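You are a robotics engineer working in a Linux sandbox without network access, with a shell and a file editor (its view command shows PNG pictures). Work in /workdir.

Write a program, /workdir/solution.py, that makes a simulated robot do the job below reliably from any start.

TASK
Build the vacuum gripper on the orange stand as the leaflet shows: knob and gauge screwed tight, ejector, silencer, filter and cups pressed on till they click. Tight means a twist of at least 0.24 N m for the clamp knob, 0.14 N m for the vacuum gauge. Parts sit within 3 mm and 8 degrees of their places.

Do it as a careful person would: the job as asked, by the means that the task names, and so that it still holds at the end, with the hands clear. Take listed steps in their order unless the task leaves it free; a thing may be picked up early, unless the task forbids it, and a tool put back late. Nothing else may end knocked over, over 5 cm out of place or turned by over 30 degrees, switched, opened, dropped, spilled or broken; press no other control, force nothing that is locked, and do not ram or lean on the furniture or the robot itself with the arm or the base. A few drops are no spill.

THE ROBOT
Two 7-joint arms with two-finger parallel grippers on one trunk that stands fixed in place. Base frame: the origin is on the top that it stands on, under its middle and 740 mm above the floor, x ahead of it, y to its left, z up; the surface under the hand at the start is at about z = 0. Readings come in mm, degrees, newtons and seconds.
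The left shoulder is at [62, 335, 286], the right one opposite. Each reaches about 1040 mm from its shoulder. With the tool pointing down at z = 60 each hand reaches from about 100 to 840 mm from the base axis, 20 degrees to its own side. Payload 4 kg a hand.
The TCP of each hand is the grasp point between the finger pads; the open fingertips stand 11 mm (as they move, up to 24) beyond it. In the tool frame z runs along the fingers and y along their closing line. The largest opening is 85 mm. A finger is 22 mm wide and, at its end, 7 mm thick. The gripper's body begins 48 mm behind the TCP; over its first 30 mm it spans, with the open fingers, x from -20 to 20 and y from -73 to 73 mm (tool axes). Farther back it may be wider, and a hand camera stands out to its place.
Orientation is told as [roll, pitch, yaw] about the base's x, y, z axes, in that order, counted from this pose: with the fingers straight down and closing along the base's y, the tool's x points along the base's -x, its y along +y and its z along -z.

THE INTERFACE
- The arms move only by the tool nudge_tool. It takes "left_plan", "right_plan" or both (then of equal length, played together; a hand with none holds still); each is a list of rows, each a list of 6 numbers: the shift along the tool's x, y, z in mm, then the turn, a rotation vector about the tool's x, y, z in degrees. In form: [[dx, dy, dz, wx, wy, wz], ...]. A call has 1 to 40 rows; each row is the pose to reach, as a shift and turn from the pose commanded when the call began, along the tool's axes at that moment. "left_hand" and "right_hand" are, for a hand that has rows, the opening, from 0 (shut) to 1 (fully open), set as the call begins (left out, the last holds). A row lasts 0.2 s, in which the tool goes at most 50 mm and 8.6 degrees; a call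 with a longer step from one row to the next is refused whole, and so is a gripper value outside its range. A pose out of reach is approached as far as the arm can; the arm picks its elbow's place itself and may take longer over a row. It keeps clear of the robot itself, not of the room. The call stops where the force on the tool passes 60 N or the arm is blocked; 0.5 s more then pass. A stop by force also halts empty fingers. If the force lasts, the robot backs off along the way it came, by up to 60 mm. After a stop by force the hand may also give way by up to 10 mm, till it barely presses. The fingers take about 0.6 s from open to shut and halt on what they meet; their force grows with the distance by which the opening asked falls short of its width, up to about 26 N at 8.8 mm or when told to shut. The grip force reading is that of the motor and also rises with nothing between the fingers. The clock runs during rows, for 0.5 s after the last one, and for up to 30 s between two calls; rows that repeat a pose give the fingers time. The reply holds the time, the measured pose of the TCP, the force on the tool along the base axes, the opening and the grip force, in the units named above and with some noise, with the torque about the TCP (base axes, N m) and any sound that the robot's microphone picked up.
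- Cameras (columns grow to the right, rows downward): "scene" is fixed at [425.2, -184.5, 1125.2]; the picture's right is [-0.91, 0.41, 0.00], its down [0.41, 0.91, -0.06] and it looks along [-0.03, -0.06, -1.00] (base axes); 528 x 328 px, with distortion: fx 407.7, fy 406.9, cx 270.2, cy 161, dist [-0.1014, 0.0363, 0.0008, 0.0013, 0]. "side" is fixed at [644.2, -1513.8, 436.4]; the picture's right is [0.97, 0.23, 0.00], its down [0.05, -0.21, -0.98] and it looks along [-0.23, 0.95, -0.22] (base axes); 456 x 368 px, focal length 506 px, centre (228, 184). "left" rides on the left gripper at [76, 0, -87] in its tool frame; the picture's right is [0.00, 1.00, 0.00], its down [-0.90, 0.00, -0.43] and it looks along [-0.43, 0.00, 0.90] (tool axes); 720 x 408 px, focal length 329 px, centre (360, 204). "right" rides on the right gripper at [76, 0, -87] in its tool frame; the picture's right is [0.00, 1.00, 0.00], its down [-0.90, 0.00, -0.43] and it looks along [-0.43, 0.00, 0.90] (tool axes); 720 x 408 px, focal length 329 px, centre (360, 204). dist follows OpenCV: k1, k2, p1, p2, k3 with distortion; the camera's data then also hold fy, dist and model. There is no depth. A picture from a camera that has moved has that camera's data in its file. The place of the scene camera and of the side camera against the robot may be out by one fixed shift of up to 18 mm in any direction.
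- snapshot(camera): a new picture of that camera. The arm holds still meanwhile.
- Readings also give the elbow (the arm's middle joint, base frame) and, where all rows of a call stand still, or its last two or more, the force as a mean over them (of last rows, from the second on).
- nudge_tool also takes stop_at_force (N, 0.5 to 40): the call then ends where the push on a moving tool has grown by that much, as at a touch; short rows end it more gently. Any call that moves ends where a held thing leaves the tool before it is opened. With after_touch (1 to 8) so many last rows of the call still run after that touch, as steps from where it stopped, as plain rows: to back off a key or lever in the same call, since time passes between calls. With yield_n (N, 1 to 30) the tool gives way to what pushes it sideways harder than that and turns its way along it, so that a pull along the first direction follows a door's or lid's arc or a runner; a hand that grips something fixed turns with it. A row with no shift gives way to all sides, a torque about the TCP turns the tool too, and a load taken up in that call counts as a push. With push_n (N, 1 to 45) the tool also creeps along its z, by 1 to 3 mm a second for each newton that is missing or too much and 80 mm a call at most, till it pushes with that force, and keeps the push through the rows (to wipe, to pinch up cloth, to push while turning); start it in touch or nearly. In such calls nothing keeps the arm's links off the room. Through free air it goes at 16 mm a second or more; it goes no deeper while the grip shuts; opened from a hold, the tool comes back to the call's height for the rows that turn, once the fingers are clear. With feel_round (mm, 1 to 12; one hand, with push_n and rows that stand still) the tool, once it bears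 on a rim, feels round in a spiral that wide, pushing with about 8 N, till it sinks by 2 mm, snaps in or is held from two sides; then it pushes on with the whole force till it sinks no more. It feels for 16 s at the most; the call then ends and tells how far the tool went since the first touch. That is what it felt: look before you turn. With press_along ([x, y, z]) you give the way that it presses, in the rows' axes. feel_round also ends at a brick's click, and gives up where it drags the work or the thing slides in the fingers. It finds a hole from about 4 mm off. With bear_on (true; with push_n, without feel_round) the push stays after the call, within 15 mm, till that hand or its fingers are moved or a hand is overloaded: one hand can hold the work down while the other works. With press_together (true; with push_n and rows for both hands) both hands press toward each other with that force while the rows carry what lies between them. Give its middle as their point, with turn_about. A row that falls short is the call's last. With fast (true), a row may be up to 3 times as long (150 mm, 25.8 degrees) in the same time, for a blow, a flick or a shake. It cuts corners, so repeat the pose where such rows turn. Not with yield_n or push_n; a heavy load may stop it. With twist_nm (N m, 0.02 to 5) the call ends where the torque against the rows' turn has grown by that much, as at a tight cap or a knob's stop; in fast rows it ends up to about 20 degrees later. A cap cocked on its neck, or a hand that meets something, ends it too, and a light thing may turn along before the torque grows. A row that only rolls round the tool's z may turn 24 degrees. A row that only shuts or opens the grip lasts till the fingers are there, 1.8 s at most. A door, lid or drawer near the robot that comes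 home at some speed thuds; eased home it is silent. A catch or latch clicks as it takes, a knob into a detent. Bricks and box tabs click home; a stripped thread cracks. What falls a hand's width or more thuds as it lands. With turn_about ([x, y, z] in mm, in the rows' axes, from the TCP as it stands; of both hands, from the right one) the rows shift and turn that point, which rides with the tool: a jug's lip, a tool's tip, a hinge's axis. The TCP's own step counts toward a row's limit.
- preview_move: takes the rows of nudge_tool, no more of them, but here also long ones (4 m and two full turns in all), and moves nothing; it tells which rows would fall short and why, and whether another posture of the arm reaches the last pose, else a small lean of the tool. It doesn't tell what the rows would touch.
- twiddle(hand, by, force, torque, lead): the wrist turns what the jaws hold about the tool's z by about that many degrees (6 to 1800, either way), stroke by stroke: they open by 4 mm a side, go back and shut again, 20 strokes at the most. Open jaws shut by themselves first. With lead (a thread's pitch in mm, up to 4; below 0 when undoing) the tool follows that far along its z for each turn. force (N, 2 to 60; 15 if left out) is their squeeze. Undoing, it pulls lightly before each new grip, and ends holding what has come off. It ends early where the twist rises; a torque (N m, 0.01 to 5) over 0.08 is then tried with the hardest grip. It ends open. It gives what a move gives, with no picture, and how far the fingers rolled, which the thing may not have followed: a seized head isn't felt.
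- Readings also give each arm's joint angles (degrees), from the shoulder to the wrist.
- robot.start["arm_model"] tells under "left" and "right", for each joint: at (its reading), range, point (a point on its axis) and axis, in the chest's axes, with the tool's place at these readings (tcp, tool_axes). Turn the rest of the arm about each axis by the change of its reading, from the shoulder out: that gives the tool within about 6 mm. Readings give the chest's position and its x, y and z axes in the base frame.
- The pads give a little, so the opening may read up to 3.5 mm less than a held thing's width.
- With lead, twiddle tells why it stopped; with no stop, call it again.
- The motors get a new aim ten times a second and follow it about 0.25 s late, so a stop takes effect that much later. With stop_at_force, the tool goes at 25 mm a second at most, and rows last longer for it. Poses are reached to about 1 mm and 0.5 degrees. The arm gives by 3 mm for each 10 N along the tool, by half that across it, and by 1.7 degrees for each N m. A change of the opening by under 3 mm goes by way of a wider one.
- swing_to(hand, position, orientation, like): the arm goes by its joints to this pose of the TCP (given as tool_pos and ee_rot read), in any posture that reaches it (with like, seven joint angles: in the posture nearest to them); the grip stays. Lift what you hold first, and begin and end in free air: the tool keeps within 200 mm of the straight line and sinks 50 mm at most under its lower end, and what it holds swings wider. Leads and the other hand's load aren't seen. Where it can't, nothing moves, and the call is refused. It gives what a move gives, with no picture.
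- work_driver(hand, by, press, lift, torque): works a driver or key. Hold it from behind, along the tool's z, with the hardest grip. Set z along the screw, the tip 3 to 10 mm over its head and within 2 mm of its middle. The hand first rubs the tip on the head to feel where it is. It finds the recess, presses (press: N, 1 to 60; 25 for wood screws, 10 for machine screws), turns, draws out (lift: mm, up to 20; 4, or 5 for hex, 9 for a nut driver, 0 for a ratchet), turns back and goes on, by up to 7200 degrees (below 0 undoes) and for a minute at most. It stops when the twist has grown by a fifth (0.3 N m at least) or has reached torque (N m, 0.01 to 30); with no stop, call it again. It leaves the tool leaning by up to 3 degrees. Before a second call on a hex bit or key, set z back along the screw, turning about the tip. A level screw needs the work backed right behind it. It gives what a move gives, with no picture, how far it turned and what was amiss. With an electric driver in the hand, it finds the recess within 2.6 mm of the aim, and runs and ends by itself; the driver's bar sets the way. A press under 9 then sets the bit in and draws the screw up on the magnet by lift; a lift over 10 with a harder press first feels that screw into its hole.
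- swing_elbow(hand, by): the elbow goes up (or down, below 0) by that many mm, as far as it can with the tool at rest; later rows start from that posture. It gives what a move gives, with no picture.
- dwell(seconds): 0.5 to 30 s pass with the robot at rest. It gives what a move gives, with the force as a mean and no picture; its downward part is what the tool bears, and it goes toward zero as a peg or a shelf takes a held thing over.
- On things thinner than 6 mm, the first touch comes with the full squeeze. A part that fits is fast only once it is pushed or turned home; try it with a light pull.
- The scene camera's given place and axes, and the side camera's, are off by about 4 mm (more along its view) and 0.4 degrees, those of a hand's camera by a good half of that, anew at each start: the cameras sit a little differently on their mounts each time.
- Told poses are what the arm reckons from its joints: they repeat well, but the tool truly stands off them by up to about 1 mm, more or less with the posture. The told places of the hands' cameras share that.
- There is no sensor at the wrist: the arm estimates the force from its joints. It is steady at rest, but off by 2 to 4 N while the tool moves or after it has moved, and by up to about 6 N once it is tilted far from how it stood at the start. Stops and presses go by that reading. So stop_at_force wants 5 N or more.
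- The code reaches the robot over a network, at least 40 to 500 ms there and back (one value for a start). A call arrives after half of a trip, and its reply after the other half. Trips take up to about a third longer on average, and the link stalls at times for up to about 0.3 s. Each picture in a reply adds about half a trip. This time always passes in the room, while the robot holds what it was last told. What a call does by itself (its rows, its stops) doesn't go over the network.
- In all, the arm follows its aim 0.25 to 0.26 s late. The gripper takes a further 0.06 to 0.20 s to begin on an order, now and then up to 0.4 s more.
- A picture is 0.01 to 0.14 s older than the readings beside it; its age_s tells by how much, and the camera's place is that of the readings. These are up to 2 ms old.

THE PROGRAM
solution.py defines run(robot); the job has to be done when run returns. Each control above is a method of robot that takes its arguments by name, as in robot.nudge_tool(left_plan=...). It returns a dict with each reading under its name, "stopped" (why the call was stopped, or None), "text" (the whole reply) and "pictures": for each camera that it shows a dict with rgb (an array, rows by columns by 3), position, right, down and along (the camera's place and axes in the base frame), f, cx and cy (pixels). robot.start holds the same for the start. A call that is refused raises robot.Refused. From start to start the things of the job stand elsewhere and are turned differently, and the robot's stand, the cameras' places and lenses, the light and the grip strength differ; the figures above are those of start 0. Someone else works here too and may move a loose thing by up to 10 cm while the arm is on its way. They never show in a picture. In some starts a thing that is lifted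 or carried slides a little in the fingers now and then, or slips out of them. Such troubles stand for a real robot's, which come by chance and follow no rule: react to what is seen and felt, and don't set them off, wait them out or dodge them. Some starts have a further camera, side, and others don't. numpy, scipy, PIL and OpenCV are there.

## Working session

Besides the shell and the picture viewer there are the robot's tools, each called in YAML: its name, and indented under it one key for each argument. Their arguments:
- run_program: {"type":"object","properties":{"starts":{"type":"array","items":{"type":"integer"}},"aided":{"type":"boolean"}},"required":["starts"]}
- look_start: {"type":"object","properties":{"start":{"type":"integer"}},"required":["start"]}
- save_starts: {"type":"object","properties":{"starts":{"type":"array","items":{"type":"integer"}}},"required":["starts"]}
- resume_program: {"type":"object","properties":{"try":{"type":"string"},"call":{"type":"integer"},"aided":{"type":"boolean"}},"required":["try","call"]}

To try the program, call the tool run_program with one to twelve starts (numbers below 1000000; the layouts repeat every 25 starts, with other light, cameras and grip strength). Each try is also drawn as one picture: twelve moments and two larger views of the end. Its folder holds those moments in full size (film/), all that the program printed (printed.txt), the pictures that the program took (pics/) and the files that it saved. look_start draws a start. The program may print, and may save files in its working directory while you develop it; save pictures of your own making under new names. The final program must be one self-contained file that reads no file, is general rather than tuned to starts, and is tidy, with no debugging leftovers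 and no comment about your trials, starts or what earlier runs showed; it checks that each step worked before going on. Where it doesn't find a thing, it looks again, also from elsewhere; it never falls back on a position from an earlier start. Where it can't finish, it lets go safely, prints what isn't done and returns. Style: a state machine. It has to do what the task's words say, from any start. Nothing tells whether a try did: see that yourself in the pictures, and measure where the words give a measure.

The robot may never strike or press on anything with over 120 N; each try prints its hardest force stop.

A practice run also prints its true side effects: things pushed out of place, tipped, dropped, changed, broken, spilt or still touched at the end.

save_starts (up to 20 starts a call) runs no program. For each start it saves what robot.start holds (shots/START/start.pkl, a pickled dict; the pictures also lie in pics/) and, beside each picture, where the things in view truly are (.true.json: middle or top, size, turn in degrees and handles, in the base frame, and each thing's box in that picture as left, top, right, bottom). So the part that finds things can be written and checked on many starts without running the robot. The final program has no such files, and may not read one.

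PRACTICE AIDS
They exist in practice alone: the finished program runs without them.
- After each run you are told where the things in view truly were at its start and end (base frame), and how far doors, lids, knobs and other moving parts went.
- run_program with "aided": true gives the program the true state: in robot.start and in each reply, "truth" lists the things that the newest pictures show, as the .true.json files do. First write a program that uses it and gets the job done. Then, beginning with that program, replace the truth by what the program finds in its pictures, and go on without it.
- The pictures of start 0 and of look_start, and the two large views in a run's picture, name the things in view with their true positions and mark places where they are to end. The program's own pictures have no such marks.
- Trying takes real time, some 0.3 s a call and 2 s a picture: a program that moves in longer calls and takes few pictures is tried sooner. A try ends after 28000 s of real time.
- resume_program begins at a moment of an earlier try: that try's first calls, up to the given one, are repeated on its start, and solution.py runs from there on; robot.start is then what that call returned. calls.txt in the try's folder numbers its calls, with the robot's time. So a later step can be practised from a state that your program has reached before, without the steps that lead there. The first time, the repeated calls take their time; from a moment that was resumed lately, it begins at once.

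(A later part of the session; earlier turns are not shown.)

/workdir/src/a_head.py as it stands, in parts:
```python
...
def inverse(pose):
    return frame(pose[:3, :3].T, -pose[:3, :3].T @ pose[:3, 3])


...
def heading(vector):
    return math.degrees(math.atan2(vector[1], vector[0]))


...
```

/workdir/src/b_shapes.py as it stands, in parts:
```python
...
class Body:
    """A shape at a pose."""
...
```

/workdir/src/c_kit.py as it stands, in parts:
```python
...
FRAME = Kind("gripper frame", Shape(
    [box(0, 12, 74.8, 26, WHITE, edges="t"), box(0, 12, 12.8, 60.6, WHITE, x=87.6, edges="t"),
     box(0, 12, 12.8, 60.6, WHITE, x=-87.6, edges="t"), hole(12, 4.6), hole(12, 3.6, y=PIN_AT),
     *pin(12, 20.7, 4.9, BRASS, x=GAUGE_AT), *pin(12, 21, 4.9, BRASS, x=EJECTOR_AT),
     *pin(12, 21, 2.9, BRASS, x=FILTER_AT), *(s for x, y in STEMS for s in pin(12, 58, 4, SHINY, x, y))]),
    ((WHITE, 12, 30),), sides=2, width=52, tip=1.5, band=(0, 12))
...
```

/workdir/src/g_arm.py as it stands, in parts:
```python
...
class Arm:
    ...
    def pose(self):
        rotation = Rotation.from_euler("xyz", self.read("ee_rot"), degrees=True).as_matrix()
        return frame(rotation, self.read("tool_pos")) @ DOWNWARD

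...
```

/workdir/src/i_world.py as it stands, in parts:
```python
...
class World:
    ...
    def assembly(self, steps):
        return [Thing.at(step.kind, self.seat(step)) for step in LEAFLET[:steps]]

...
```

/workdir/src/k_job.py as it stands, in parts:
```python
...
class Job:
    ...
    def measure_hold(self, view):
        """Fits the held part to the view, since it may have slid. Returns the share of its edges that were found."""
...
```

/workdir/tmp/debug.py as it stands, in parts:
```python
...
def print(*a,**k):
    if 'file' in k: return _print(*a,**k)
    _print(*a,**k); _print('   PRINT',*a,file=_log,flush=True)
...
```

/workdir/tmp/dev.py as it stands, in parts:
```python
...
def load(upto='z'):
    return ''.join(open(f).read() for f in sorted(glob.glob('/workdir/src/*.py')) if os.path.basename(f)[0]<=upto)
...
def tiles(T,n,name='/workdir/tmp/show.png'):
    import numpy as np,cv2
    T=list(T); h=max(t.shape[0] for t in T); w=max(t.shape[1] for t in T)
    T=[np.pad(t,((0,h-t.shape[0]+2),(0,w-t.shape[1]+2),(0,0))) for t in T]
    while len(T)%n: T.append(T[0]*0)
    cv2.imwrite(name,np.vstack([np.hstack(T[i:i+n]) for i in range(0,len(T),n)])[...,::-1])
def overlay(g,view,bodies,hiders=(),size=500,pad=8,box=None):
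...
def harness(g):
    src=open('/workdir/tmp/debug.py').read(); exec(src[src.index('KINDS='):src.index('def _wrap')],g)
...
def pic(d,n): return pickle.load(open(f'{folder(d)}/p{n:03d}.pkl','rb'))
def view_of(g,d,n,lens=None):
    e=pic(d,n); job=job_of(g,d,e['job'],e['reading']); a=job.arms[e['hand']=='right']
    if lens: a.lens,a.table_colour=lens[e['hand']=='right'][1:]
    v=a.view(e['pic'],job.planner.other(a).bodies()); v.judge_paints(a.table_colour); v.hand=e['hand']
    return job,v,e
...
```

run_program:
  starts: [200,207,205,209]
  aided: true

```text
start 200: the program ran to its end; ended at 1206 s after 448 calls; force stops 0; side effects: none; picture: runs/015_start200/film.png
truly, at the start (base frame, mm): adapter plate middle [319.0, -409.0, 6.0], turned 28.0 degrees; gripper frame middle [155.0, -92.0, 29.0], turned 5.0 degrees; washer middle [352.0, -322.0, 15.0], turned -41.0 degrees; stem sleeve middle [365.0, -139.0, 26.0], turned 89.0 degrees; stem sleeve middle [343.0, -17.0, 18.0], turned 80.0 degrees; stem sleeve middle [351.0, -195.0, 26.0], turned 156.0 degrees; stem sleeve middle [226.0, 166.0, 18.0], turned -135.0 degrees; clamp knob middle [549.0, -441.0, 8.0], turned 160.0 degrees; vacuum gauge middle [427.0, -374.0, 14.0], turned 57.0 degrees; ejector middle [388.0, -442.0, 17.0], turned 42.0 degrees; silencer middle [223.0, -225.0, 12.0], turned -78.0 degrees; air filter middle [460.0, -239.0, 16.0], turned -180.0 degrees; suction cup middle [566.0, -309.0, 23.0], turned -153.0 degrees; suction cup middle [685.0, -485.0, 14.0], turned 78.0 degrees; suction cup middle [518.0, -161.0, 14.0], turned -29.0 degrees; suction cup middle [608.0, -264.0, 23.0], turned 57.0 degrees
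truly, at the end (base frame, mm): adapter plate middle [390.0, -176.0, 46.0], turned -45.0 degrees; gripper frame middle [390.0, -175.0, 81.0], turned -45.0 degrees; washer middle [391.0, -176.0, 66.0], turned -40.0 degrees; stem sleeve middle [450.0, -100.0, 18.0], turned 119.0 degrees; stem sleeve middle [343.0, -17.0, 18.0], turned 80.0 degrees; stem sleeve middle [293.0, -238.0, 18.0], turned 150.0 degrees; stem sleeve middle [226.0, 166.0, 18.0], turned -135.0 degrees; clamp knob middle [390.0, -175.0, 76.0], turned 139.0 degrees; vacuum gauge middle [431.0, -216.0, 78.0], turned -135.0 degrees; ejector middle [358.0, -143.0, 81.0], turned 42.0 degrees; silencer middle [358.0, -143.0, 102.0], turned -68.0 degrees; air filter middle [491.0, -119.0, 16.0], turned -150.0 degrees; suction cup middle [566.0, -309.0, 23.0], turned -153.0 degrees; suction cup middle [685.0, -485.0, 14.0], turned 78.0 degrees; suction cup middle [490.0, -360.0, 14.0], turned -29.0 degrees; suction cup middle [608.0, -264.0, 23.0], turned 57.0 degrees
adapter plate: 0.1 mm over its seat, 98% of its edges seen
gripper frame: 0.1 mm over its seat, 91% of its edges seen
washer: 0.5 mm over its seat, 74% of its edges seen
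clamp knob: -0.5 mm over its seat, 80% of its edges seen
vacuum gauge: 0.4 mm over its seat, 72% of its edges seen
ejector: 0.5 mm over its seat, 95% of its edges seen
verify: the left hand fell short of its pose
Not done: silencer, air filter, stem sleeve, stem sleeve, stem sleeve, stem sleeve, suction cup, suction cup, suction cup, suction cup.

start 207: the program ran to its end; ended at 779 s after 232 calls; force stops 0; side effects: none; picture: runs/015_start207/film.png
truly, at the start (base frame, mm): adapter plate middle [213.0, -107.0, 6.0], turned -67.0 degrees; gripper frame middle [236.0, 77.0, 29.0], turned 116.0 degrees; washer middle [251.0, -199.0, 15.0], turned -95.0 degrees; stem sleeve middle [374.0, 267.0, 18.0], turned 32.0 degrees; stem sleeve middle [282.0, -94.0, 18.0], turned -138.0 degrees; stem sleeve middle [436.0, -18.0, 8.0], turned 88.0 degrees; stem sleeve middle [345.0, -88.0, 18.0], turned 172.0 degrees; clamp knob middle [289.0, -479.0, 8.0], turned -132.0 degrees; vacuum gauge middle [529.0, -483.0, 14.0], turned -11.0 degrees; ejector middle [273.0, -295.0, 17.0], turned 169.0 degrees; silencer middle [389.0, -293.0, 12.0], turned 52.0 degrees; air filter middle [393.0, -354.0, 25.0], turned -92.0 degrees; suction cup middle [452.0, -144.0, 14.0], turned 92.0 degrees; suction cup middle [447.0, -208.0, 14.0], turned -10.0 degrees; suction cup middle [254.0, -560.0, 14.0], turned 180.0 degrees; suction cup middle [408.0, -432.0, 23.0], turned -122.0 degrees
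truly, at the end (base frame, mm): adapter plate middle [352.0, -200.0, 46.0], turned -90.0 degrees; gripper frame middle [353.0, -200.0, 81.0], turned -90.0 degrees; washer middle [352.0, -200.0, 66.0], turned -95.0 degrees; stem sleeve middle [374.0, 267.0, 18.0], turned 32.0 degrees; stem sleeve middle [150.0, -20.0, 18.0], turned -109.0 degrees; stem sleeve middle [436.0, -18.0, 8.0], turned 88.0 degrees; stem sleeve middle [450.0, -160.0, 18.0], turned 143.0 degrees; clamp knob middle [352.0, -200.0, 76.0], turned -148.0 degrees; vacuum gauge middle [353.0, -258.0, 78.0], turned 130.0 degrees; ejector middle [273.0, -295.0, 17.0], turned 169.0 degrees; silencer middle [470.0, -260.0, 12.0], turned 22.0 degrees; air filter middle [393.0, -354.0, 25.0], turned -92.0 degrees; suction cup middle [329.0, -40.0, 14.0], turned 152.0 degrees; suction cup middle [447.0, -208.0, 14.0], turned -10.0 degrees; suction cup middle [254.0, -560.0, 14.0], turned 180.0 degrees; suction cup middle [408.0, -432.0, 23.0], turned -122.0 degrees
adapter plate: 0.5 mm over its seat, 97% of its edges seen
gripper frame: 0.0 mm over its seat, 91% of its edges seen
washer: -0.4 mm over its seat, 100% of its edges seen
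clamp knob: -1.3 mm over its seat, 71% of its edges seen
vacuum gauge: -0.6 mm over its seat, 76% of its edges seen
approach: there is no clear way for the left arm
approach: there is no clear way for the left arm
approach: there is no clear way for the left arm
approach: there is no clear way for the left arm
approach: there is no clear way for the left arm
approach: there is no clear way for the left arm
approach: there is no clear way for the left arm
approach: there is no clear way for the left arm
approach: there is no clear way for the left arm
approach: there is no clear way for the left arm
approach: there is no clear way for the left arm
approach: there is no clear way for the left arm
approach: there is no clear way for the left arm
approach: there is no clear way for the left arm
Not done: ejector, silencer, air filter, stem sleeve, stem sleeve, stem sleeve, stem sleeve, suction cup, suction cup, suction cup, suction cup.

start 205: the program ran to its end; ended at 1875 s after 598 calls; force stops 0; side effects: none; picture: runs/015_start205/film.png
truly, at the start (base frame, mm): adapter plate middle [180.0, -146.0, 6.0], turned -16.0 degrees; gripper frame middle [225.0, 239.0, 29.0], turned -88.0 degrees; washer middle [256.0, -185.0, 15.0], turned -80.0 degrees; stem sleeve middle [195.0, -55.0, 18.0], turned -62.0 degrees; stem sleeve middle [434.0, 2.0, 18.0], turned -159.0 degrees; stem sleeve middle [251.0, -78.0, 18.0], turned 19.0 degrees; stem sleeve middle [313.0, -120.0, 26.0], turned -130.0 degrees; clamp knob middle [129.0, -47.0, 8.0], turned -119.0 degrees; vacuum gauge middle [414.0, -443.0, 23.0], turned -23.0 degrees; ejector middle [470.0, -512.0, 17.0], turned -34.0 degrees; silencer middle [371.0, -213.0, 12.0], turned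 -50.0 degrees; air filter middle [95.0, -215.0, 16.0], turned -2.0 degrees; suction cup middle [234.0, -274.0, 14.0], turned 126.0 degrees; suction cup middle [322.0, -35.0, 12.0], turned -109.0 degrees; suction cup middle [487.0, -224.0, 14.0], turned 105.0 degrees; suction cup middle [242.0, -469.0, 14.0], turned -163.0 degrees
truly, at the end (base frame, mm): adapter plate middle [353.0, -99.0, 46.0], turned -90.0 degrees; gripper frame middle [352.0, -100.0, 81.0], turned -90.0 degrees; washer middle [352.0, -100.0, 66.0], turned -80.0 degrees; stem sleeve middle [195.0, -55.0, 18.0], turned -62.0 degrees; stem sleeve middle [434.0, 2.0, 18.0], turned -159.0 degrees; stem sleeve middle [251.0, -78.0, 18.0], turned 19.0 degrees; stem sleeve middle [453.0, -98.0, 18.0], turned -127.0 degrees; clamp knob middle [352.0, -100.0, 76.0], turned -162.0 degrees; vacuum gauge middle [352.0, -158.0, 78.0], turned 146.0 degrees; ejector middle [353.0, -54.0, 81.0], turned -91.0 degrees; silencer middle [353.0, -55.0, 102.0], turned 2.0 degrees; air filter middle [95.0, -215.0, 16.0], turned -2.0 degrees; suction cup middle [234.0, -274.0, 14.0], turned 126.0 degrees; suction cup middle [231.0, 39.0, 14.0], turned 17.0 degrees; suction cup middle [519.0, -260.0, 12.0], turned 126.0 degrees; suction cup middle [242.0, -469.0, 14.0], turned -163.0 degrees
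adapter plate: -0.3 mm over its seat, 98% of its edges seen
gripper frame: 0.1 mm over its seat, 86% of its edges seen
washer: -0.2 mm over its seat, 91% of its edges seen
clamp knob: -1.2 mm over its seat, 77% of its edges seen
vacuum gauge: -0.9 mm over its seat, 78% of its edges seen
ejector: -0.9 mm over its seat, 81% of its edges seen
verify: the right hand fell short of its pose
looking for the silencer
looking for the silencer
looking for the silencer
looking for the silencer
grasp: the fingers shut to 0 mm, which is not the silencer
grasp: the fingers shut to 21 mm, which is not the silencer
grasp: the fingers shut to 20 mm, which is not the silencer
grasp: the fingers shut to 19 mm, which is not the silencer
Not done: silencer, air filter, stem sleeve, stem sleeve, stem sleeve, stem sleeve, suction cup, suction cup, suction cup, suction cup.

start 209: the program ran to its end; ended at 2228 s after 873 calls; force stops 0; side effects: none; picture: runs/015_start209/film.png
truly, at the start (base frame, mm): adapter plate middle [331.0, -92.0, 6.0], turned -114.0 degrees; gripper frame middle [237.0, 186.0, 29.0], turned -16.0 degrees; washer middle [210.0, -291.0, 15.0], turned -83.0 degrees; stem sleeve middle [405.0, -76.0, 18.0], turned 167.0 degrees; stem sleeve middle [459.0, -39.0, 18.0], turned 18.0 degrees; stem sleeve middle [272.0, 18.0, 18.0], turned 108.0 degrees; stem sleeve middle [245.0, -169.0, 18.0], turned 92.0 degrees; clamp knob middle [167.0, -211.0, 8.0], turned -1.0 degrees; vacuum gauge middle [238.0, -483.0, 14.0], turned 128.0 degrees; ejector middle [467.0, -349.0, 11.0], turned 88.0 degrees; silencer middle [283.0, -302.0, 12.0], turned 34.0 degrees; air filter middle [419.0, -555.0, 10.0], turned 177.0 degrees; suction cup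 middle [255.0, -589.0, 14.0], turned -120.0 degrees; suction cup middle [438.0, -264.0, 14.0], turned 121.0 degrees; suction cup middle [536.0, -445.0, 14.0], turned -6.0 degrees; suction cup middle [221.0, -363.0, 14.0], turned 27.0 degrees
truly, at the end (base frame, mm): adapter plate middle [352.0, -201.0, 46.0], turned -90.0 degrees; gripper frame middle [352.0, -200.0, 81.0], turned -90.0 degrees; washer middle [352.0, -200.0, 66.0], turned -83.0 degrees; stem sleeve middle [399.0, -288.0, 82.0], turned 166.0 degrees; stem sleeve middle [400.0, -113.0, 82.0], turned -178.0 degrees; stem sleeve middle [305.0, -112.0, 82.0], turned 168.0 degrees; stem sleeve middle [303.0, -287.0, 82.0], turned 99.0 degrees; clamp knob middle [352.0, -200.0, 76.0], turned -17.0 degrees; vacuum gauge middle [352.0, -258.0, 78.0], turned -140.0 degrees; ejector middle [352.0, -154.0, 81.0], turned -168.0 degrees; silencer middle [352.0, -154.0, 102.0], turned 23.0 degrees; air filter middle [353.0, -112.0, 80.0], turned -137.0 degrees; suction cup middle [399.0, -289.0, 114.0], turned 74.0 degrees; suction cup middle [305.0, -112.0, 114.0], turned -119.0 degrees; suction cup middle [303.0, -288.0, 114.0], turned -67.0 degrees; suction cup middle [401.0, -113.0, 114.0], turned -168.0 degrees
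grasp: the fingers shut to 0 mm, which is not the silencer
adapter plate: -0.1 mm over its seat, 97% of its edges seen
align: the gripper frame doesn't go onto its pin
set_down: the place on the table is taken
gripper frame: 0.1 mm over its seat, 92% of its edges seen
washer: 0.5 mm over its seat, 95% of its edges seen
clamp knob: -1.6 mm over its seat, 64% of its edges seen
vacuum gauge: 0.0 mm over its seat, 74% of its edges seen
ejector: -0.2 mm over its seat, 88% of its edges seen
silencer: 1.0 mm over its seat, 81% of its edges seen
air filter: 0.8 mm over its seat, 77% of its edges seen
stem sleeve: 0.5 mm over its seat, 78% of its edges seen
stem sleeve: -1.0 mm over its seat, 77% of its edges seen
stem sleeve: -2.3 mm over its seat, 82% of its edges seen
stem sleeve: -1.2 mm over its seat, 85% of its edges seen
suction cup: 1.0 mm over its seat, 91% of its edges seen
suction cup: 0.7 mm over its seat, 97% of its edges seen
suction cup: -0.5 mm over its seat, 84% of its edges seen
verify: the left hand fell short of its pose
looking for the suction cup
looking for the suction cup
looking for the suction cup
looking for the suction cup
looking for the suction cup
looking for the suction cup
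Not done: suction cup.
```

```bash
cd /workdir; L=runs/015_start209/log.txt; grep -n "== press" $L | head -20 | tr '\n' ' '; echo; n=$(grep -n "== carry (step 6" $L | head -1 | cut -d: -f1); sed -n "$((n-12)),$((n+32))p" $L | cut -c1-330
```

```text
589:== press (step 5, call 378, real 1059) 628:== press (step 6, call 404, real 1099) 693:== press (step 7, call 448, real 1170) 858:== press (step 12, call 552, real 1375) 896:== press (step 13, call 577, real 1423) 936:== press (step 14, call 604, real 1482) 975:== press (step 15, call 630, real 1523) 
 390 t=1053/3.9 swing r  p=[ 148.6 -574.3  480.1] r=[  0.    0.2 109.9] F=[-0.6  2.1  0.1] w=56.0 [-67.  -6.   3.  80.   0. 106.  -0.] 
 391 t=1062/5.4 swing l  p=[ 258.5 -253.   169.2] r=[0.3 0.1 0.1] F=[-2.2  1.7 -0.6] w=56.0 [ 71.  48.   0.  57.   0.  74. 109.] 
 392 t=1063/0.7 swing l  p=[ 259.  -252.1  120.5] r=[0.2 0.  0.1] F=[-1.7  0.8 -1.2] w=56.0 [ 71.  51.  -1.  62.   0.  67. 108.] 
 393 t=1064/0.8 nudge l  p=[ 259.  -252.5   91.4] r=[0.1 0.  0.1] F=[-1.  -0.1 -0.6] w=56.0  
 394 picture 78 left approach
== choose (step 6, call 394, real 1086)
   plan left silencer[ 259 -253   12]q0.81 slant 0 open 30 -> step cpu 0.1
== grasp (step 6, call 394, real 1086)
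 395 t=1066/1.0 nudge l {'left_hand': 0.35} p=[ 259.5 -252.6   79.5] r=[0.1 0.  0.2] F=[-2.1  0.3  0. ] w=30.0  
 396 t=1068/1.7 nudge l {'stop_at_force': 8.0} p=[ 259.1 -252.3   29.1] r=[0.1 0.  0.2] F=[-0.2  0.  -0.1] w=30.0  
 397 t=1070/0.8 nudge l {'left_hand': 0.0} p=[ 259.1 -252.3   29.2] r=[0.1 0.  0.2] F=[-0.9  1.2 -1.1] w=15.6  
 398 t=1071/1.4 nudge l  p=[ 259.6 -252.7   54.7] r=[0.  0.  0.2] F=[-2.4 -0.7  0.6] w=15.6  
== carry (step 6, call 398, real 1091)
 399 t=1072/1.0 nudge l  p=[ 259.4 -252.1  104.2] r=[0.1 0.  0.2] F=[-1.3  0.5 -2.7] w=15.6  
 400 t=1074/1.8 swing l  p=[ 352.7 -154.   179.2] r=[ 0.2  0.2 -0.4] F=[-1.6  1.4 -1.8] w=15.6 [ 57.  41.  -3.  71.   2.  69. 120.] 
 401 t=1075/1.2 nudge l  p=[ 353.5 -153.8  136.7] r=[ 0.2  0.1 -0.4] F=[-1.7  2.1 -0.8] w=15.6  
== align (step 6, call 401, real 1095)
 402 picture 79 left align
   hold [ 0.6 -0.  -0.1 -0.  -0.1 -0. ] seat [ 352.2 -154.7   90.3] -90.4
== insert (step 6, call 402, real 1096)
 403 t=1077/1.4 nudge l  p=[ 351.2 -154.7  131.8] r=[-0.2 -0.2 -0.3] F=[-2.  -0.1 -1.8] w=15.6  
 404 t=1078/1.9 nudge l {'stop_at_force': 8.0} p=[ 352.  -154.5  119.2] r=[-0.1 -0.2 -0.3] F=[-2.6  1.6  5.3] w=15.6  heard: snap
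== press (step 6, call 404, real 1099)
 405 t=1079/2.0 nudge l {'push_n': 16} p=[ 352.  -154.6  119.1] r=[-0.2 -0.3 -0.3] F=[-5.7  5.1 16.3] w=16.0  
 406 t=1080/1.1 nudge l  p=[ 352.  -154.6  119.1] r=[-0.2 -0.3 -0.3] F=[-4.   2.5  8.5] w=16.0  
 407 t=1081/1.8 nudge l {'push_n': 24} p=[ 352.6 -154.5  115.8] r=[-0.3 -0.5 -0.2] F=[-3.3  6.3 17.4] w=15.6  
 408 t=1082/1.4 nudge l  p=[ 352.7 -154.4  115.4] r=[-0.2 -0.5 -0.2] F=[-0.9  2.2  5.8] w=15.6  
 409 t=1083/1.9 nudge l {'push_n': 32} p=[ 352.7 -154.4  114.4] r=[-0.3 -0.6 -0.2] F=[-3.4  8.1 28.6] w=15.6  
 410 t=1084/1.6 nudge l  p=[ 352.8 -154.4  114.4] r=[-0.2 -0.6 -0.2] F=[-0.7  3.1 11.5] w=15.6  
 411 t=1086/1.8 nudge l {'left_hand': 0.32} p=[ 352.7 -154.3  114.2] r=[-0.2 -0.8 -0.2] F=[-0.8  1.3 -0.3] w=27.2  
== verify (step 6, call 411, real 1111)
 412 t=1087/0.9 nudge l  p=[ 351.8 -154.4  126.3] r=[ 0.1 -0.4 -0.2] F=[-1.6  0.4 -0.4] w=27.2  
 413 t=1088/0.6 nudge l  p=[ 351.7 -154.9  154. ] r=[-0.2  0.  -0.2] F=[-1.1  0.  -1.5] w=27.2  
 414 t=1089/0.7 nudge l {'left_hand': 0.66} p=[ 351.8 -154.8  153.8] r=[-0.1  0.  -0.2] F=[-0.6  0.6 -1.2] w=56.4  
 415 picture 80 left verify
   PRINT silencer: 1.0 mm over its seat, 81% of its edges seen
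== choose (step 7, call 415, real 1114)
   plan right filter[ 419 -557   10]t90q0.78 slant 50 open 35 -> [ 510. -540.    0.] cpu 0.2
== approach (step 7, call 415, real 1114)
 416 t=1096/4.6 swing l  p=[148.5 574.  479.9] r=[   0.1    0.  -109.9] F=[-1.7  0.  -1.8] w=56.4 [-64.  -6.   6.  80.   0. 106.  -1.] 
 417 t=1099/2.3 swing r  p=[ 419.1 -568.1  119.6] r=[  0.1 -39.8  87.4] F=[ 0.7  1.8 -0.7] w=56.0 [-51.  49.   1.  81. -26.  83. -30.] 
 418 t=1101/0.8 nudge r  p=[ 418.4 -568.1   89.8] r=[  0.  -39.8  87.3] F=[ 0.5  1.9 -0.3] w=56.0  
 419 picture 81 right approach
== choose (step 7, call 419, real 1123)
   plan right filter[ 419 -556   10]t90q0.78 slant 50 open 35 -> [ 510. -540.    0.] cpu 0.2
```

```bash
cd /workdir && for s in 200 205 209; do L=runs/015_start$s/log.txt; n=$(grep -n "fell short" $L | head -1 | cut -d: -f1); sed -n "$((n-11)),$((n))p" $L | cut -c1-400; echo; done
```

```text
== press (step 6, call 269, real 813)
 270 t=787/1.8 nudge l {'push_n': 16} p=[ 358.6 -142.3  119.4] r=[ -0.1   0.1 135. ] F=[-3.3  5.8 16.2] w=16.1  
 271 t=788/1.3 nudge l  p=[ 358.6 -142.3  119.4] r=[ -0.2   0.1 135. ] F=[-1.8  3.2  8. ] w=16.1  
 272 t=789/2.2 nudge l {'push_n': 24} p=[ 358.7 -142.5  119. ] r=[ -0.1   0.3 135. ] F=[-4.7  8.4 22.1] w=16.1  
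 273 t=790/1.4 nudge l  p=[ 358.9 -142.4  118.8] r=[ -0.2   0.2 135. ] F=[-2.4  4.5 10.9] w=16.1  
 274 t=791/2.1 nudge l {'push_n': 32} p=[ 359.7 -143.3  115.1] r=[ -0.1   0.6 135. ] F=[-2.9  5.9 24.2] w=15.6  
 275 t=792/1.6 nudge l  p=[ 359.7 -143.3  115. ] r=[ -0.1   0.5 135. ] F=[-0.5  1.6  8.3] w=15.6  
 276 t=794/2.3 nudge l {'left_hand': 0.32} p=[ 359.7 -143.2  114.9] r=[ -0.1   0.5 135. ] F=[ 0.3 -0.9 -0.6] w=27.1  
== verify (step 6, call 276, real 826)
 277 t=796/0.9 nudge l  p=[ 357.9 -142.1  128.5] r=[  0.1  -0.1 135. ] F=[ 0.2 -0.3 -1.1] w=27.1  
 278 t=796/0.7 nudge l  p=[ 358.6 -142.3  156.2] r=[  0.1  -0.1 135. ] F=[-1.4 -0.6 -0.3] w=27.1  
   TROUBLE the left hand fell short of its pose

== press (step 6, call 265, real 848)
 266 t=810/1.7 nudge r {'push_n': 16} p=[352.4 -54.1 119. ] r=[  0.1   0.  104.9] F=[-2.8 -3.8 16.2] w=16.1  
 267 t=810/1.1 nudge r  p=[352.4 -54.1 119. ] r=[  0.2   0.  104.9] F=[-0.5 -1.2  6.2] w=16.1  
 268 t=811/1.8 nudge r {'push_n': 24} p=[352.1 -53.3 114.3] r=[  0.1   0.  104.9] F=[-3.  -2.9 16.4] w=15.6  
 269 t=812/1.2 nudge r  p=[352.1 -53.3 114.3] r=[  0.1   0.  104.9] F=[-0.1  0.  -0.9] w=15.6  
 270 t=814/1.9 nudge r {'push_n': 32} p=[352.1 -53.2 113.8] r=[  0.1   0.  104.9] F=[-7.3 -6.8 30.3] w=15.6  
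 271 t=814/1.3 nudge r  p=[352.1 -53.2 113.8] r=[  0.1   0.  104.9] F=[-3.1 -2.9  9.3] w=15.6  
 272 t=816/1.8 nudge r {'right_hand': 0.32} p=[352.  -53.3 114. ] r=[  0.2   0.  104.9] F=[-0.9 -1.1  1.1] w=26.8  heard: pop
== verify (step 6, call 272, real 859)
 273 t=817/0.7 nudge r  p=[353.  -53.5 129.9] r=[  0.1   0.  104.9] F=[ 0.8 -0.9  0.5] w=26.8  
 274 t=818/0.6 nudge r  p=[352.6 -54.  156.7] r=[  0.2   0.  104.9] F=[ 0.4 -0.1  0.9] w=26.8  
   TROUBLE the right hand fell short of its pose

== press (step 15, call 630, real 1523)
 631 t=1461/1.7 nudge l {'push_n': 16} p=[ 304.5 -112.4  131. ] r=[  0.    0.1 119.5] F=[-5.   5.2 15.3] w=31.6  
 632 t=1462/1.1 nudge l  p=[ 304.5 -112.4  131. ] r=[  0.    0.1 119.5] F=[-3.4  2.6  5.7] w=31.6  
 633 t=1463/1.9 nudge l {'push_n': 24} p=[ 304.5 -112.4  131. ] r=[  0.    0.3 119.5] F=[-6.7  8.9 24.2] w=31.6  
 634 t=1464/1.5 nudge l  p=[ 304.6 -112.4  131. ] r=[  0.    0.2 119.5] F=[-4.8  5.  11.7] w=31.6  
 635 t=1465/2.4 nudge l {'push_n': 32} p=[ 305.  -113.2  128.9] r=[ -0.1   0.5 119.5] F=[-7.4  7.9 27.3] w=31.6  
 636 t=1466/1.4 nudge l  p=[ 305.  -113.2  128.9] r=[ -0.1   0.3 119.5] F=[-4.4  2.8 10.2] w=31.6  
 637 t=1468/2.2 nudge l {'left_hand': 0.51} p=[ 304.9 -113.1  128.8] r=[ -0.1   0.3 119.5] F=[-3.4  0.6 -0.3] w=43.2  
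== verify (step 15, call 637, real 1535)
 638 t=1469/1.5 nudge l  p=[ 305.2 -112.8  143.6] r=[  0.1  -0.2 119.5] F=[-1.2  1.6 -2.5] w=43.2  
 639 t=1470/0.6 nudge l  p=[ 305.4 -112.7  170.5] r=[  0.1  -0.2 119.5] F=[-1.7  0.9  0.3] w=43.2  
   TROUBLE the left hand fell short of its pose
```

```bash
cd /workdir && cat runs/015*/log.txt | grep -o "heard: .*" | sort | uniq -c; for s in 200 205 209; do awk '/^== /{st=$2" "$3" "$4} /heard/{print st, $0}' runs/015_start$s/log.txt | sed -e 's/r=\[[^]]*\]//' | cut -c1-200; echo; done; python3 - <<'E'
import pickle,glob
e=pickle.load(open(sorted(glob.glob('/workdir/runs/015_start205/p0*.pkl'))[-1],'rb'))
print(e['truth'] and [t for t in (e['truth'] if isinstance(e['truth'],list) else e['truth']) if t['name'] in ('silencer','clamp knob')])
E
```

```text
      2 heard: pop
      4 heard: snap
      6 heard: snap | stopped in row 6 (right hand): the force on the tool changed by as much as was asked; the commanded pose now lies on the row's line, as far along as the tool got
      1 heard: snap, snap | stopped in row 6 (right hand): the force on the tool changed by as much as was asked; the commanded pose now lies on the row's line, as far along as the tool got
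insert (step 5,  244 t=749/2.9 nudge r {'stop_at_force': 8.0} p=[ 357.4 -142.9   94.2]  F=[-1.1 -2.   0.7] w=22.1  heard: snap | stopped in row 6 (right hand): the force on the tool changed by as much
insert (step 6,  269 t=786/2.2 nudge l {'stop_at_force': 8.0} p=[ 358.6 -142.3  119.4]  F=[-1.3  2.1  4.6] w=16.1  heard: snap

insert (step 5,  241 t=779/3.3 nudge r {'stop_at_force': 8.0} p=[352.2 -54.2  93.4]  F=[-0.7 -1.6  0.4] w=21.6  heard: snap | stopped in row 6 (right hand): the force on the tool changed by as much as
press (step 5,  246 t=784/2.2 nudge r {'push_n': 32} p=[352.4 -53.6  87.8]  F=[-3.7 -4.7 20.8] w=21.3  heard: pop
insert (step 6,  265 t=808/2.4 nudge r {'stop_at_force': 8.0} p=[352.4 -54.1 119.2]  F=[ 0.2 -0.6  1.2] w=16.1  heard: snap, snap | stopped in row 6 (right hand): the force on the tool changed by as m
press (step 6,  272 t=816/1.8 nudge r {'right_hand': 0.32} p=[352.  -53.3 114. ]  F=[-0.9 -1.1  1.1] w=26.8  heard: pop

insert (step 5,  378 t=1036/2.2 nudge r {'stop_at_force': 8.0} p=[ 353.4 -154.5   94. ]  F=[ 0.3  2.2 -0.6] w=22.0  heard: snap | stopped in row 6 (right hand): the force on the tool changed by as muc
insert (step 6,  404 t=1078/1.9 nudge l {'stop_at_force': 8.0} p=[ 352.  -154.5  119.2]  F=[-2.6  1.6  5.3] w=15.6  heard: snap
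insert (step 7,  448 t=1149/2.9 nudge r {'stop_at_force': 8.0} p=[ 353.7 -111.7   97.7]  F=[ 1.  -0.5  1. ] w=20.4  heard: snap | stopped in row 6 (right hand): the force on the tool changed by as muc
insert (step 12,  552 t=1336/3.3 nudge r {'stop_at_force': 8.0} p=[ 400.5 -289.4  132. ]  F=[2.2 4.1 0.5] w=30.4  heard: snap | stopped in row 6 (right hand): the force on the tool changed by as much 
insert (step 13,  577 t=1370/3.5 nudge r {'stop_at_force': 8.0} p=[ 304.2 -288.1  131.4]  F=[ 0.3  0.4 -0.4] w=31.2  heard: snap | stopped in row 6 (right hand): the force on the tool changed by as mu
insert (step 14,  604 t=1422/2.7 nudge l {'stop_at_force': 8.0} p=[ 400.5 -112.9  131.5]  F=[-1.5 -0.4  3.8] w=30.8  heard: snap
insert (step 15,  630 t=1460/2.2 nudge l {'stop_at_force': 8.0} p=[ 304.5 -112.4  131. ]  F=[-3.2  1.1  5. ] w=31.6  heard: snap

[{'name': 'clamp knob', 'centre': [352.0, -100.0, 76.0], 'size': [32.0, 32.0, 16.0], 'yaw': -162.0, 'tilt': 0, 'foot_top_z': [68.0, 84.0]}, {'name': 'silencer', 'centre': [353.0, -55.0, 102.0], 'size': [16.0, 16.0, 24.0], 'yaw': 2.0, 'tilt': 0, 'foot_top_z': [90.0, 114.0]}]
```

```bash
cd /workdir && L=runs/015_start209/log.txt; awk '/^== /{st=$2} st=="insert"||st=="screw"||st=="align"||/== insert/{print}' $L | grep -v "picture\|== align" | sed -e 's/r=\[[^]]*\]//' -e 's/stop_at_force/s/' -e 's/t=[0-9]*\/[0-9.]* //' -e 's/  */ /g'| cut -c1-260 | head -90
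```

```text
 hold [ 0.2 0. -0. 0. 0. 0. ] seat [ 351.3 -200.5 39.5] -90.0
== insert (step 0, call 121, real 277)
 122 nudge l p=[ 351.4 -200.4 106.5] F=[-1.5 0.3 -1.6] w=54.0 
 123 nudge l {'s': 8.0} p=[ 351.6 -200.8 62. ] F=[-1.8 0.3 5.5] w=54.0 
 124 nudge l {'left_hand': 0.76} p=[ 351.5 -200.7 62. ] F=[-0.8 -0.5 1.1] w=64.8 
 hold [1. 0.1 0.3 0. 0. 0. ] seat [ 353.3 -199.6 52.3] -89.9
== insert (step 1, call 144, real 327)
 145 nudge r p=[ 354. -200.5 106.6] F=[-0.6 -0.9 -5. ] w=52.0 
 146 nudge r {'s': 8.0} p=[ 353.3 -200.9 103.3] F=[ 0.4 -1.6 -2.5] w=52.0 stopped in row 4 (right hand): the force on the tool changed by as much as was asked; the commanded pose now lies on the row's line, as far along as the tool got
 147 nudge r {'push_n': 11, 'feel_round': 4} p=[ 355.2 -200.6 103.1] F=[ 0.4 0.8 -1.6] w=52.0 the right tool went since the first touch: [2.0, -0.3, -0.2]
 148 nudge r p=[ 354.2 -201.7 104.6] F=[ 1. 0. -7.] w=52.0 
 149 nudge r p=[ 352.6 -201.4 113.1] F=[-0.3 -1.4 -6.4] w=52.0 
 hold [1.2 0. 0.3 0. 0. 0. ] seat [ 353.3 -199.6 52.3] -89.9
== insert (step 1, call 150, real 352)
 151 nudge r p=[ 352.4 -201.5 108.4] F=[ 1.3 -1. -5.5] w=52.0 
 152 nudge r {'s': 8.0} p=[ 352.3 -201.8 103.2] F=[-0.3 0.8 -3.9] w=52.0 stopped in row 5 (right hand): the force on the tool changed by as much as was asked; the commanded pose now lies on the row's line, as far along as the tool got
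 153 nudge r {'push_n': 11, 'feel_round': 4} p=[ 353.9 -200.9 103. ] F=[-0.4 0. 0.7] w=52.0 the right tool went since the first touch: [1.6, 0.8, 0.0]
 154 nudge r p=[ 354.3 -200.9 104.4] F=[ 0. -1. -5.4] w=52.0 
 155 nudge r p=[ 354.2 -200.6 113.9] F=[ 0. 0.9 -7. ] w=52.0 
 hold [1.2 0.1 0.2 0. 0. 0. ] seat [ 353.3 -199.6 52.3] -89.9
== insert (step 1, call 156, real 381)
 157 nudge r p=[ 354.2 -200.5 108.8] F=[-0.4 0.3 -5.9] w=52.0 
 158 nudge r {'s': 8.0} p=[ 354.1 -200.6 103.1] F=[-0.8 -0.4 -5.4] w=52.0 stopped in row 4 (right hand): the force on the tool changed by as much as was asked; the commanded pose now lies on the row's line, as far along as the tool got
 159 nudge r {'push_n': 11, 'feel_round': 4} p=[ 354.4 -201.7 103.1] F=[ 2.9 -0.6 2.9] w=52.0 the right tool went since the first touch: [0.2, -1.4, 0.0]
 160 nudge r p=[ 351.5 -202.1 104.1] F=[ 1.2 1.7 -6.2] w=52.0 
 161 nudge r p=[ 351.4 -200.7 112.9] F=[ 0.2 -0.5 -5.7] w=52.0 
 TROUBLE the gripper frame doesn't go onto its pin
 PRINT align: the gripper frame doesn't go onto its pin
 hold [-3.3 -0.1 -0.1 0. 0. 0. ] seat [ 353.1 -200.1 52. ] -89.9
== insert (step 1, call 189, real 489)
 190 nudge r p=[ 352.8 -203.6 106.9] F=[-0.7 -1. -5. ] w=52.0 
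 191 nudge r {'s': 8.0} p=[ 352.9 -203.6 74.5] F=[-1.6 0.4 -3.7] w=52.0 stopped in row 12 (right hand): the force on the tool changed by as much as was asked; the commanded pose now lies on the row's line, as far along as the tool got
 192 nudge r {'right_hand': 0.74} p=[ 353. -203.5 74.5] F=[-1.2 1.4 -0.2] w=62.8 
 hold [ 0.6 0. 0. -0. 0. 0. ] seat [ 351.8 -200.3 63.4] -90.0
== insert (step 2, call 210, real 528)
 211 nudge l p=[ 352. -199.7 108.8] F=[-1.1 0.4 0.5] w=23.6 
 212 nudge l {'s': 8.0} p=[ 352.5 -200.3 88.7] F=[-2.5 2.7 4.7] w=23.6 
 213 nudge l {'left_hand': 0.41} p=[ 352.6 -200.3 88.7] F=[-1.6 -0.3 -0.1] w=35.6 
 hold [ 0.6 0. -0.4 0. -0. -0. ] seat [ 351.7 -200.1 67.5] -90.0
== insert (step 3, call 228, real 553)
 229 nudge l p=[ 351.9 -200. 113.3] F=[-1.6 0.8 -1.4] w=30.8 
 230 nudge l {'s': 8.0} p=[ 351.7 -200.7 103.1] F=[-1.9 0.2 -0.5] w=30.8 stopped in row 7 (left hand): the force on the tool changed by as much as was asked; the commanded pose now lies on the row's line, as far along as the tool got
== screw (step 3, call 230, real 557)
 231 nudge l {'left_hand': 0.51} p=[ 351.7 -199.3 103.2] F=[-2.1 0. -0.8] w=43.2 
 232 nudge l p=[ 351.6 -200.5 103. ] F=[-1.5 1.9 -1.5] w=43.2 
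 233 twidd l {'by': 1800, 'force': 15, 'torque': 0.33, 'lead': 1.25} p=[ 351.8 -199.8 100.8] F=[-1.6 -0.6 0. ] w=47.2 fingers rolled: 1030.0 | strokes: 6
 234 twidd l {'by': 1800, 'force': 15, 'torque': 0.33, 'lead': 1.25} p=[ 352. -200. 98.] F=[-2. 1.1 -1.7] w=47.2 fingers rolled: 730.0 | strokes: 5
 235 twidd l {'by': 1800, 'force': 15, 'torque': 0.33, 'lead': 1.25} p=[ 351.9 -200. 96.8] F=[ 0.3 0.4 -1. ] w=47.2 fingers rolled: 399.0 | strokes: 5 | stopped: the twist at the wrist rose to the torque asked for
 hold [ 0.4 0. -0.4 -0. 0.4 -0. ] seat [ 351.3 -258.7 64.1] -90.3
== insert (step 4, call 280, real 833)
 281 nudge l p=[ 351.5 -258.3 111.9] F=[-1.2 -0.2 -2. ] w=32.8 
 282 nudge l {'s': 8.0} p=[ 351.7 -258.5 101.3] F=[-1.9 3.3 5.9] w=32.4 
== screw (step 4, call 282, real 837)
 283 nudge l {'left_hand': 0.52} p=[ 351.7 -258.4 101.1] F=[-0.5 0.3 -0.6] w=44.0 
 284 nudge l p=[ 351.7 -258.5 101.3] F=[-0.5 0.7 -1.1] w=44.0 
 285 twidd l {'by': 1800, 'force': 15, 'torque': 0.2, 'lead': 1.25} p=[ 351.7 -258.6 99. ] F=[-0.5 0.5 -1.6] w=48.0 fingers rolled: 1030.0 | strokes: 6
 286 twidd l {'by': 1800, 'force': 15, 'torque': 0.2, 'lead': 1.25} p=[ 351.8 -258.4 98.9] F=[-1.6 1.8 -2.3] w=48.0 fingers rolled: 32.0 | strokes: 2 | stopped: the twist at the wrist rose to the torque asked for
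 hold [ 0.2 0. 0.2 -0. 0.1 0. ] seat [ 353. -154.1 64.4] -90.3
== insert (step 5, call 376, real 1056)
 377 nudge r p=[ 352.7 -154.3 107.5] F=[0.4 1. 0.4] w=22.0 
 378 nudge r {'s': 8.0} p=[ 353.4 -154.5 94. ] F=[ 0.3 2.2 -0.6] w=22.0 heard: snap | stopped in row 6 (right hand): the force on the tool changed by as much as was asked; the commanded pose now lies on the row's line, as far along as the tool got
 hold [ 0.6 -0. -0.1 -0. -0.1 -0. ] seat [ 352.2 -154.7 90.3] -90.4
== insert (step 6, call 402, real 1096)
 403 nudge l p=[ 351.2 -154.7 131.8] F=[-2. -0.1 -1.8] w=15.6 
 404 nudge l {'s': 8.0} p=[ 352. -154.5 119.2] F=[-2.6 1.6 5.3] w=15.6 heard: snap
 hold [ 0.4 0. 0.4 -0. -0.1 0. ] seat [ 353.3 -111.3 64.2] -90.2
== insert (step 7, call 446, real 1166)
 447 nudge r p=[ 352.9 -111.4 110.6] F=[ 1.5 0. -0.3] w=20.4 
 448 nudge r {'s': 8.0} p=[ 353.7 -111.7 97.7] F=[ 1. -0.5 1. ] w=20.4 heard: snap | stopped in row 6 (right hand): the force on the tool changed by as much as was asked; the commanded pose now lies on the row's line, as far along as the tool got
 hold [-0. 0. -0.1 -0. 0.3 -0. ] seat [ 400.3 -288.8 64.2] -90.4
== insert (step 8, call 472, real 1210)
 473 nudge r p=[ 400. -289.1 154.6] F=[ 0.4 1.1 -0.8] w=18.0 
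 474 nudge r {'s': 8.0} p=[ 400.4 -289.1 103.9] F=[-0.2 0.2 0.7] w=18.0 stopped in row 18 (right hand): the force on the tool changed by as much as was asked; the commanded pose now lies on the row's line, as far along as the tool got
 475 nudge r {'right_hand': 0.34} p=[ 400.5 -289.1 103.9] F=[0.2 0.8 0.3] w=28.8 
 hold [ 0. 0. 0.1 -0. -0.2 0. ] seat [ 303.4 -288.3 64.3] -90.3
== insert (step 9, call 492, real 1249)
 493 nudge l p=[ 303.3 -288. 154.8] F=[-0.4 0.3 -1.9] w=16.8 
 494 nudge l {'s': 8.0} p=[ 303.3 -288.2 103.9] F=[-2.5 2.5 3.9] w=16.8 
 495 nudge l {'left_hand': 0.34} p=[ 303.2 -288. 103.7] F=[-0.8 1.2 -0.6] w=28.8 
 hold [ 0.7 0. -0.4 0. 0.4 0. ] seat [ 400.1 -113.1 64.8] -90.4
== insert (step 10, call 512, real 1294)
 513 nudge l p=[ 399.7 -113.4 155.2] F=[-2.3 1.3 -2.2] w=17.6 
 514 nudge l {'s': 8.0} p=[ 399.9 -113.7 103.9] F=[-1.7 2.5 0.8] w=17.6 
 515 nudge l {'left_hand': 0.34} p=[ 399.3 -113.5 102.4] F=[-0.8 -0.6 -1.2] w=29.2 
 hold [ 0.9 -0. -0.2 0. 0.3 -0. ] seat [ 304.3 -112. 64.1] -90.2
== insert (step 11, call 531, real 1329)
 532 nudge l p=[ 304.5 -112.7 154.4] F=[-0.8 -1.2 -1.5] w=18.0 
 533 nudge l {'s': 8.0} p=[ 304.9 -113.3 103.9] F=[-3.3 1. 5.3] w=18.0 
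 534 nudge l {'left_hand': 0.34} p=[ 304.9 -113.2 103.8] F=[-1.7 0.7 1. ] w=28.8 
 hold [-0.3 0. -0. 0. 0.1 -0. ] seat [ 399.4 -290. 99.8] -90.8
```

```bash
cd /workdir && L=runs/015_start209/log.txt; n=$(grep -n "== grasp (step 1" $L | head -1 | cut -d: -f1); sed -n "$((n-2)),$((n+30))p" $L | cut -c1-210 | sed 's/  */ /g'; cat > tmp/t_dbg.py <<'E'
from dev import *
exec(load('k')); g=globals(); harness(g); np.set_printoptions(suppress=True,precision=1,linewidth=200)
d='015_start209'; T=[]
for n in range(15,60):
    e=pic(d,n)
    if e['job']['done']==1 and e['state'] in('align','carry'):
        job,v,e=view_of(g,d,n); w=job.world
        print(n,e['state'],v.tool[:3,3],heading(v.tool[:,0]),[(t['centre'],t['yaw'],t['tilt']) for t in e['truth'] if t['name'] in('gripper frame','adapter plate')],'stand',w.stand.pose[:3,3])
        job.measure_hold(v); part=Body(FRAME.shape,v.tool@inverse(job.plan.hold)); print('   part',part.middle)
        if len(T)<3 or n>30: T.append(overlay(g,v,[part,w.stand,*w.assembly(1)],size=720,box=(0,0,720,408)))
tiles(T[:4],2)
E
python3 tmp/t_dbg.py
```

```text
== choose (step 1, call 133, real 300)
 plan right frame[245 184 29]q0.83 slant 0 open 66 -> step cpu 1.3
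== grasp (step 1, call 133, real 302)
 134 t=308/1.7 nudge r {'right_hand': 0.78} p=[244.6 184.4 72. ] r=[ -0.1 -0.1 -16.2] F=[0.7 0.4 0.2] w=66.4 
 135 t=311/1.5 nudge r {'stop_at_force': 8.0} p=[245. 184.7 22. ] r=[ -0.1 -0.1 -16.2] F=[ 0.6 0.7 -0.7] w=66.4 
 136 t=313/1.6 nudge r {'right_hand': 0.0} p=[245. 184.7 22. ] r=[ 0. -0.2 -16.5] F=[-0.4 -1. -1. ] w=52.0 
 137 t=314/1.9 nudge r p=[245. 184.8 47.4] r=[ 0. -0.2 -16.6] F=[ 0. -0.2 -5.3] w=52.0 
== carry (step 1, call 137, real 308)
 138 t=315/0.9 nudge r p=[244.8 184.1 57.1] r=[ -0.1 -0.2 -16.6] F=[ 1. 1.7 -5.3] w=52.0 
 139 t=327/11.4 swing r p=[ 271.1 -200.2 171.9] r=[ 0.1 -0.2 90. ] F=[ 0. -0.3 -6.7] w=52.0 [ 35. 4. 4. 132. -1. 44. -120.] 
 140 t=328/1.2 nudge r p=[ 271.2 -200.7 131.4] r=[ 0.1 -0.2 89.9] F=[-0.1 0. -3.6] w=52.0 
 141 picture 30 right carry
 142 t=330/1.4 nudge r p=[ 353.8 -200.4 131.8] r=[-0.1 0.1 90.1] F=[-1.2 0.6 -6.1] w=52.0 
 143 t=330/1.8 nudge r p=[ 353. -199.6 112.4] r=[-0.1 0.1 90.1] F=[ 0.6 -0.7 -4.3] w=52.0 
== align (step 1, call 143, real 326)
 144 picture 31 right align
 hold [1. 0.1 0.3 0. 0. 0. ] seat [ 353.3 -199.6 52.3] -89.9
== insert (step 1, call 144, real 327)
 145 t=332/1.4 nudge r p=[ 354. -200.5 106.6] r=[-0.1 0.1 90.1] F=[-0.6 -0.9 -5. ] w=52.0 
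 146 t=333/1.4 nudge r {'stop_at_force': 8.0} p=[ 353.3 -200.9 103.3] r=[-0.1 0. 90.1] F=[ 0.4 -1.6 -2.5] w=52.0 stopped in row 4 (right hand): the force on the tool changed by as much as was asked; the com
 147 t=351/18.9 nudge r {'push_n': 11, 'feel_round': 4} p=[ 355.2 -200.6 103.1] r=[-0.2 -0.1 90.5] F=[ 0.4 0.8 -1.6] w=52.0 the right tool went since the first touch: [2.0, -0.3, -0.2]
 148 t=351/1.3 nudge r p=[ 354.2 -201.7 104.6] r=[-0.1 -0.2 90. ] F=[ 1. 0. -7.] w=52.0 
 149 t=353/1.5 nudge r p=[ 352.6 -201.4 113.1] r=[-0.1 -0.3 89.5] F=[-0.3 -1.4 -6.4] w=52.0 
== align (step 1, call 149, real 351)
 150 picture 32 right align
 hold [1.2 0. 0.3 0. 0. 0. ] seat [ 353.3 -199.6 52.3] -89.9
== insert (step 1, call 150, real 352)
 151 t=354/2.0 nudge r p=[ 352.4 -201.5 108.4] r=[ 0.2 0. 89.5] F=[ 1.3 -1. -5.5] w=52.0 
 152 t=356/1.7 nudge r {'stop_at_force': 8.0} p=[ 352.3 -201.8 103.2] r=[ 0.2 0. 89.5] F=[-0.3 0.8 -3.9] w=52.0 stopped in row 5 (right hand): the force on the tool changed by as much as was asked; the com
 153 t=373/21.3 nudge r {'push_n': 11, 'feel_round': 4} p=[ 353.9 -200.9 103. ] r=[ 0.3 -0.3 88.2] F=[-0.4 0. 0.7] w=52.0 the right tool went since the first touch: [1.6, 0.8, 0.0]
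 154 t=374/1.5 nudge r p=[ 354.3 -200.9 104.4] r=[ 0.3 -0.3 89.3] F=[ 0. -1. -5.4] w=52.0 
 155 t=375/1.2 nudge r p=[ 354.2 -200.6 113.9] r=[-0.1 -0.1 91.1] F=[ 0. 0.9 -7. ] w=52.0 
== align (step 1, call 155, real 380)
30 carry [ 271.2 -200.7  131.4] -90.14829781690777 [([352.0, -201.0, 46.0], -90.0, 0), ([270.0, -209.0, 139.0], 90.0, 0)] stand [ 351.6 -200.5   -0.4]
   part [ 271.3 -199.4  138.8]
31 align [ 353.  -199.6  112.4] -89.95281158784833 [([352.0, -201.0, 46.0], -90.0, 0), ([352.0, -208.0, 120.0], 90.0, 0)] stand [ 353.3 -199.6    0.3]
   part [ 353.1 -198.6  119.6]
32 align [ 352.6 -201.4  113.1] -90.60182463985717 [([352.0, -201.0, 46.0], -90.0, 0), ([352.0, -210.0, 120.0], 89.0, 1)] stand [ 353.3 -199.6    0.3]
   part [ 352.7 -200.3  120.4]
33 align [ 354.2 -200.6  113.9] -88.96089271516603 [([352.0, -201.0, 46.0], -90.0, 0), ([354.0, -209.0, 121.0], 91.0, 1)] stand [ 353.3 -199.6    0.3]
   part [ 354.2 -199.4  121.1]
37 carry [ 272.9 -199.9  132.2] 89.95336966023831 [([352.0, -201.0, 46.0], -90.0, 0), ([272.0, -197.0, 139.0], -90.0, 0)] stand [ 353.3 -199.6    0.3]
   part [ 273.  -196.5  139.1]
38 align [ 352.7 -200.   112.5] 89.95595577402077 [([352.0, -201.0, 46.0], -90.0, 0), ([352.0, -197.0, 119.0], -90.0, 0)] stand [ 353.1 -200.1    0. ]
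   part [ 352.8 -196.6  119.4]
```

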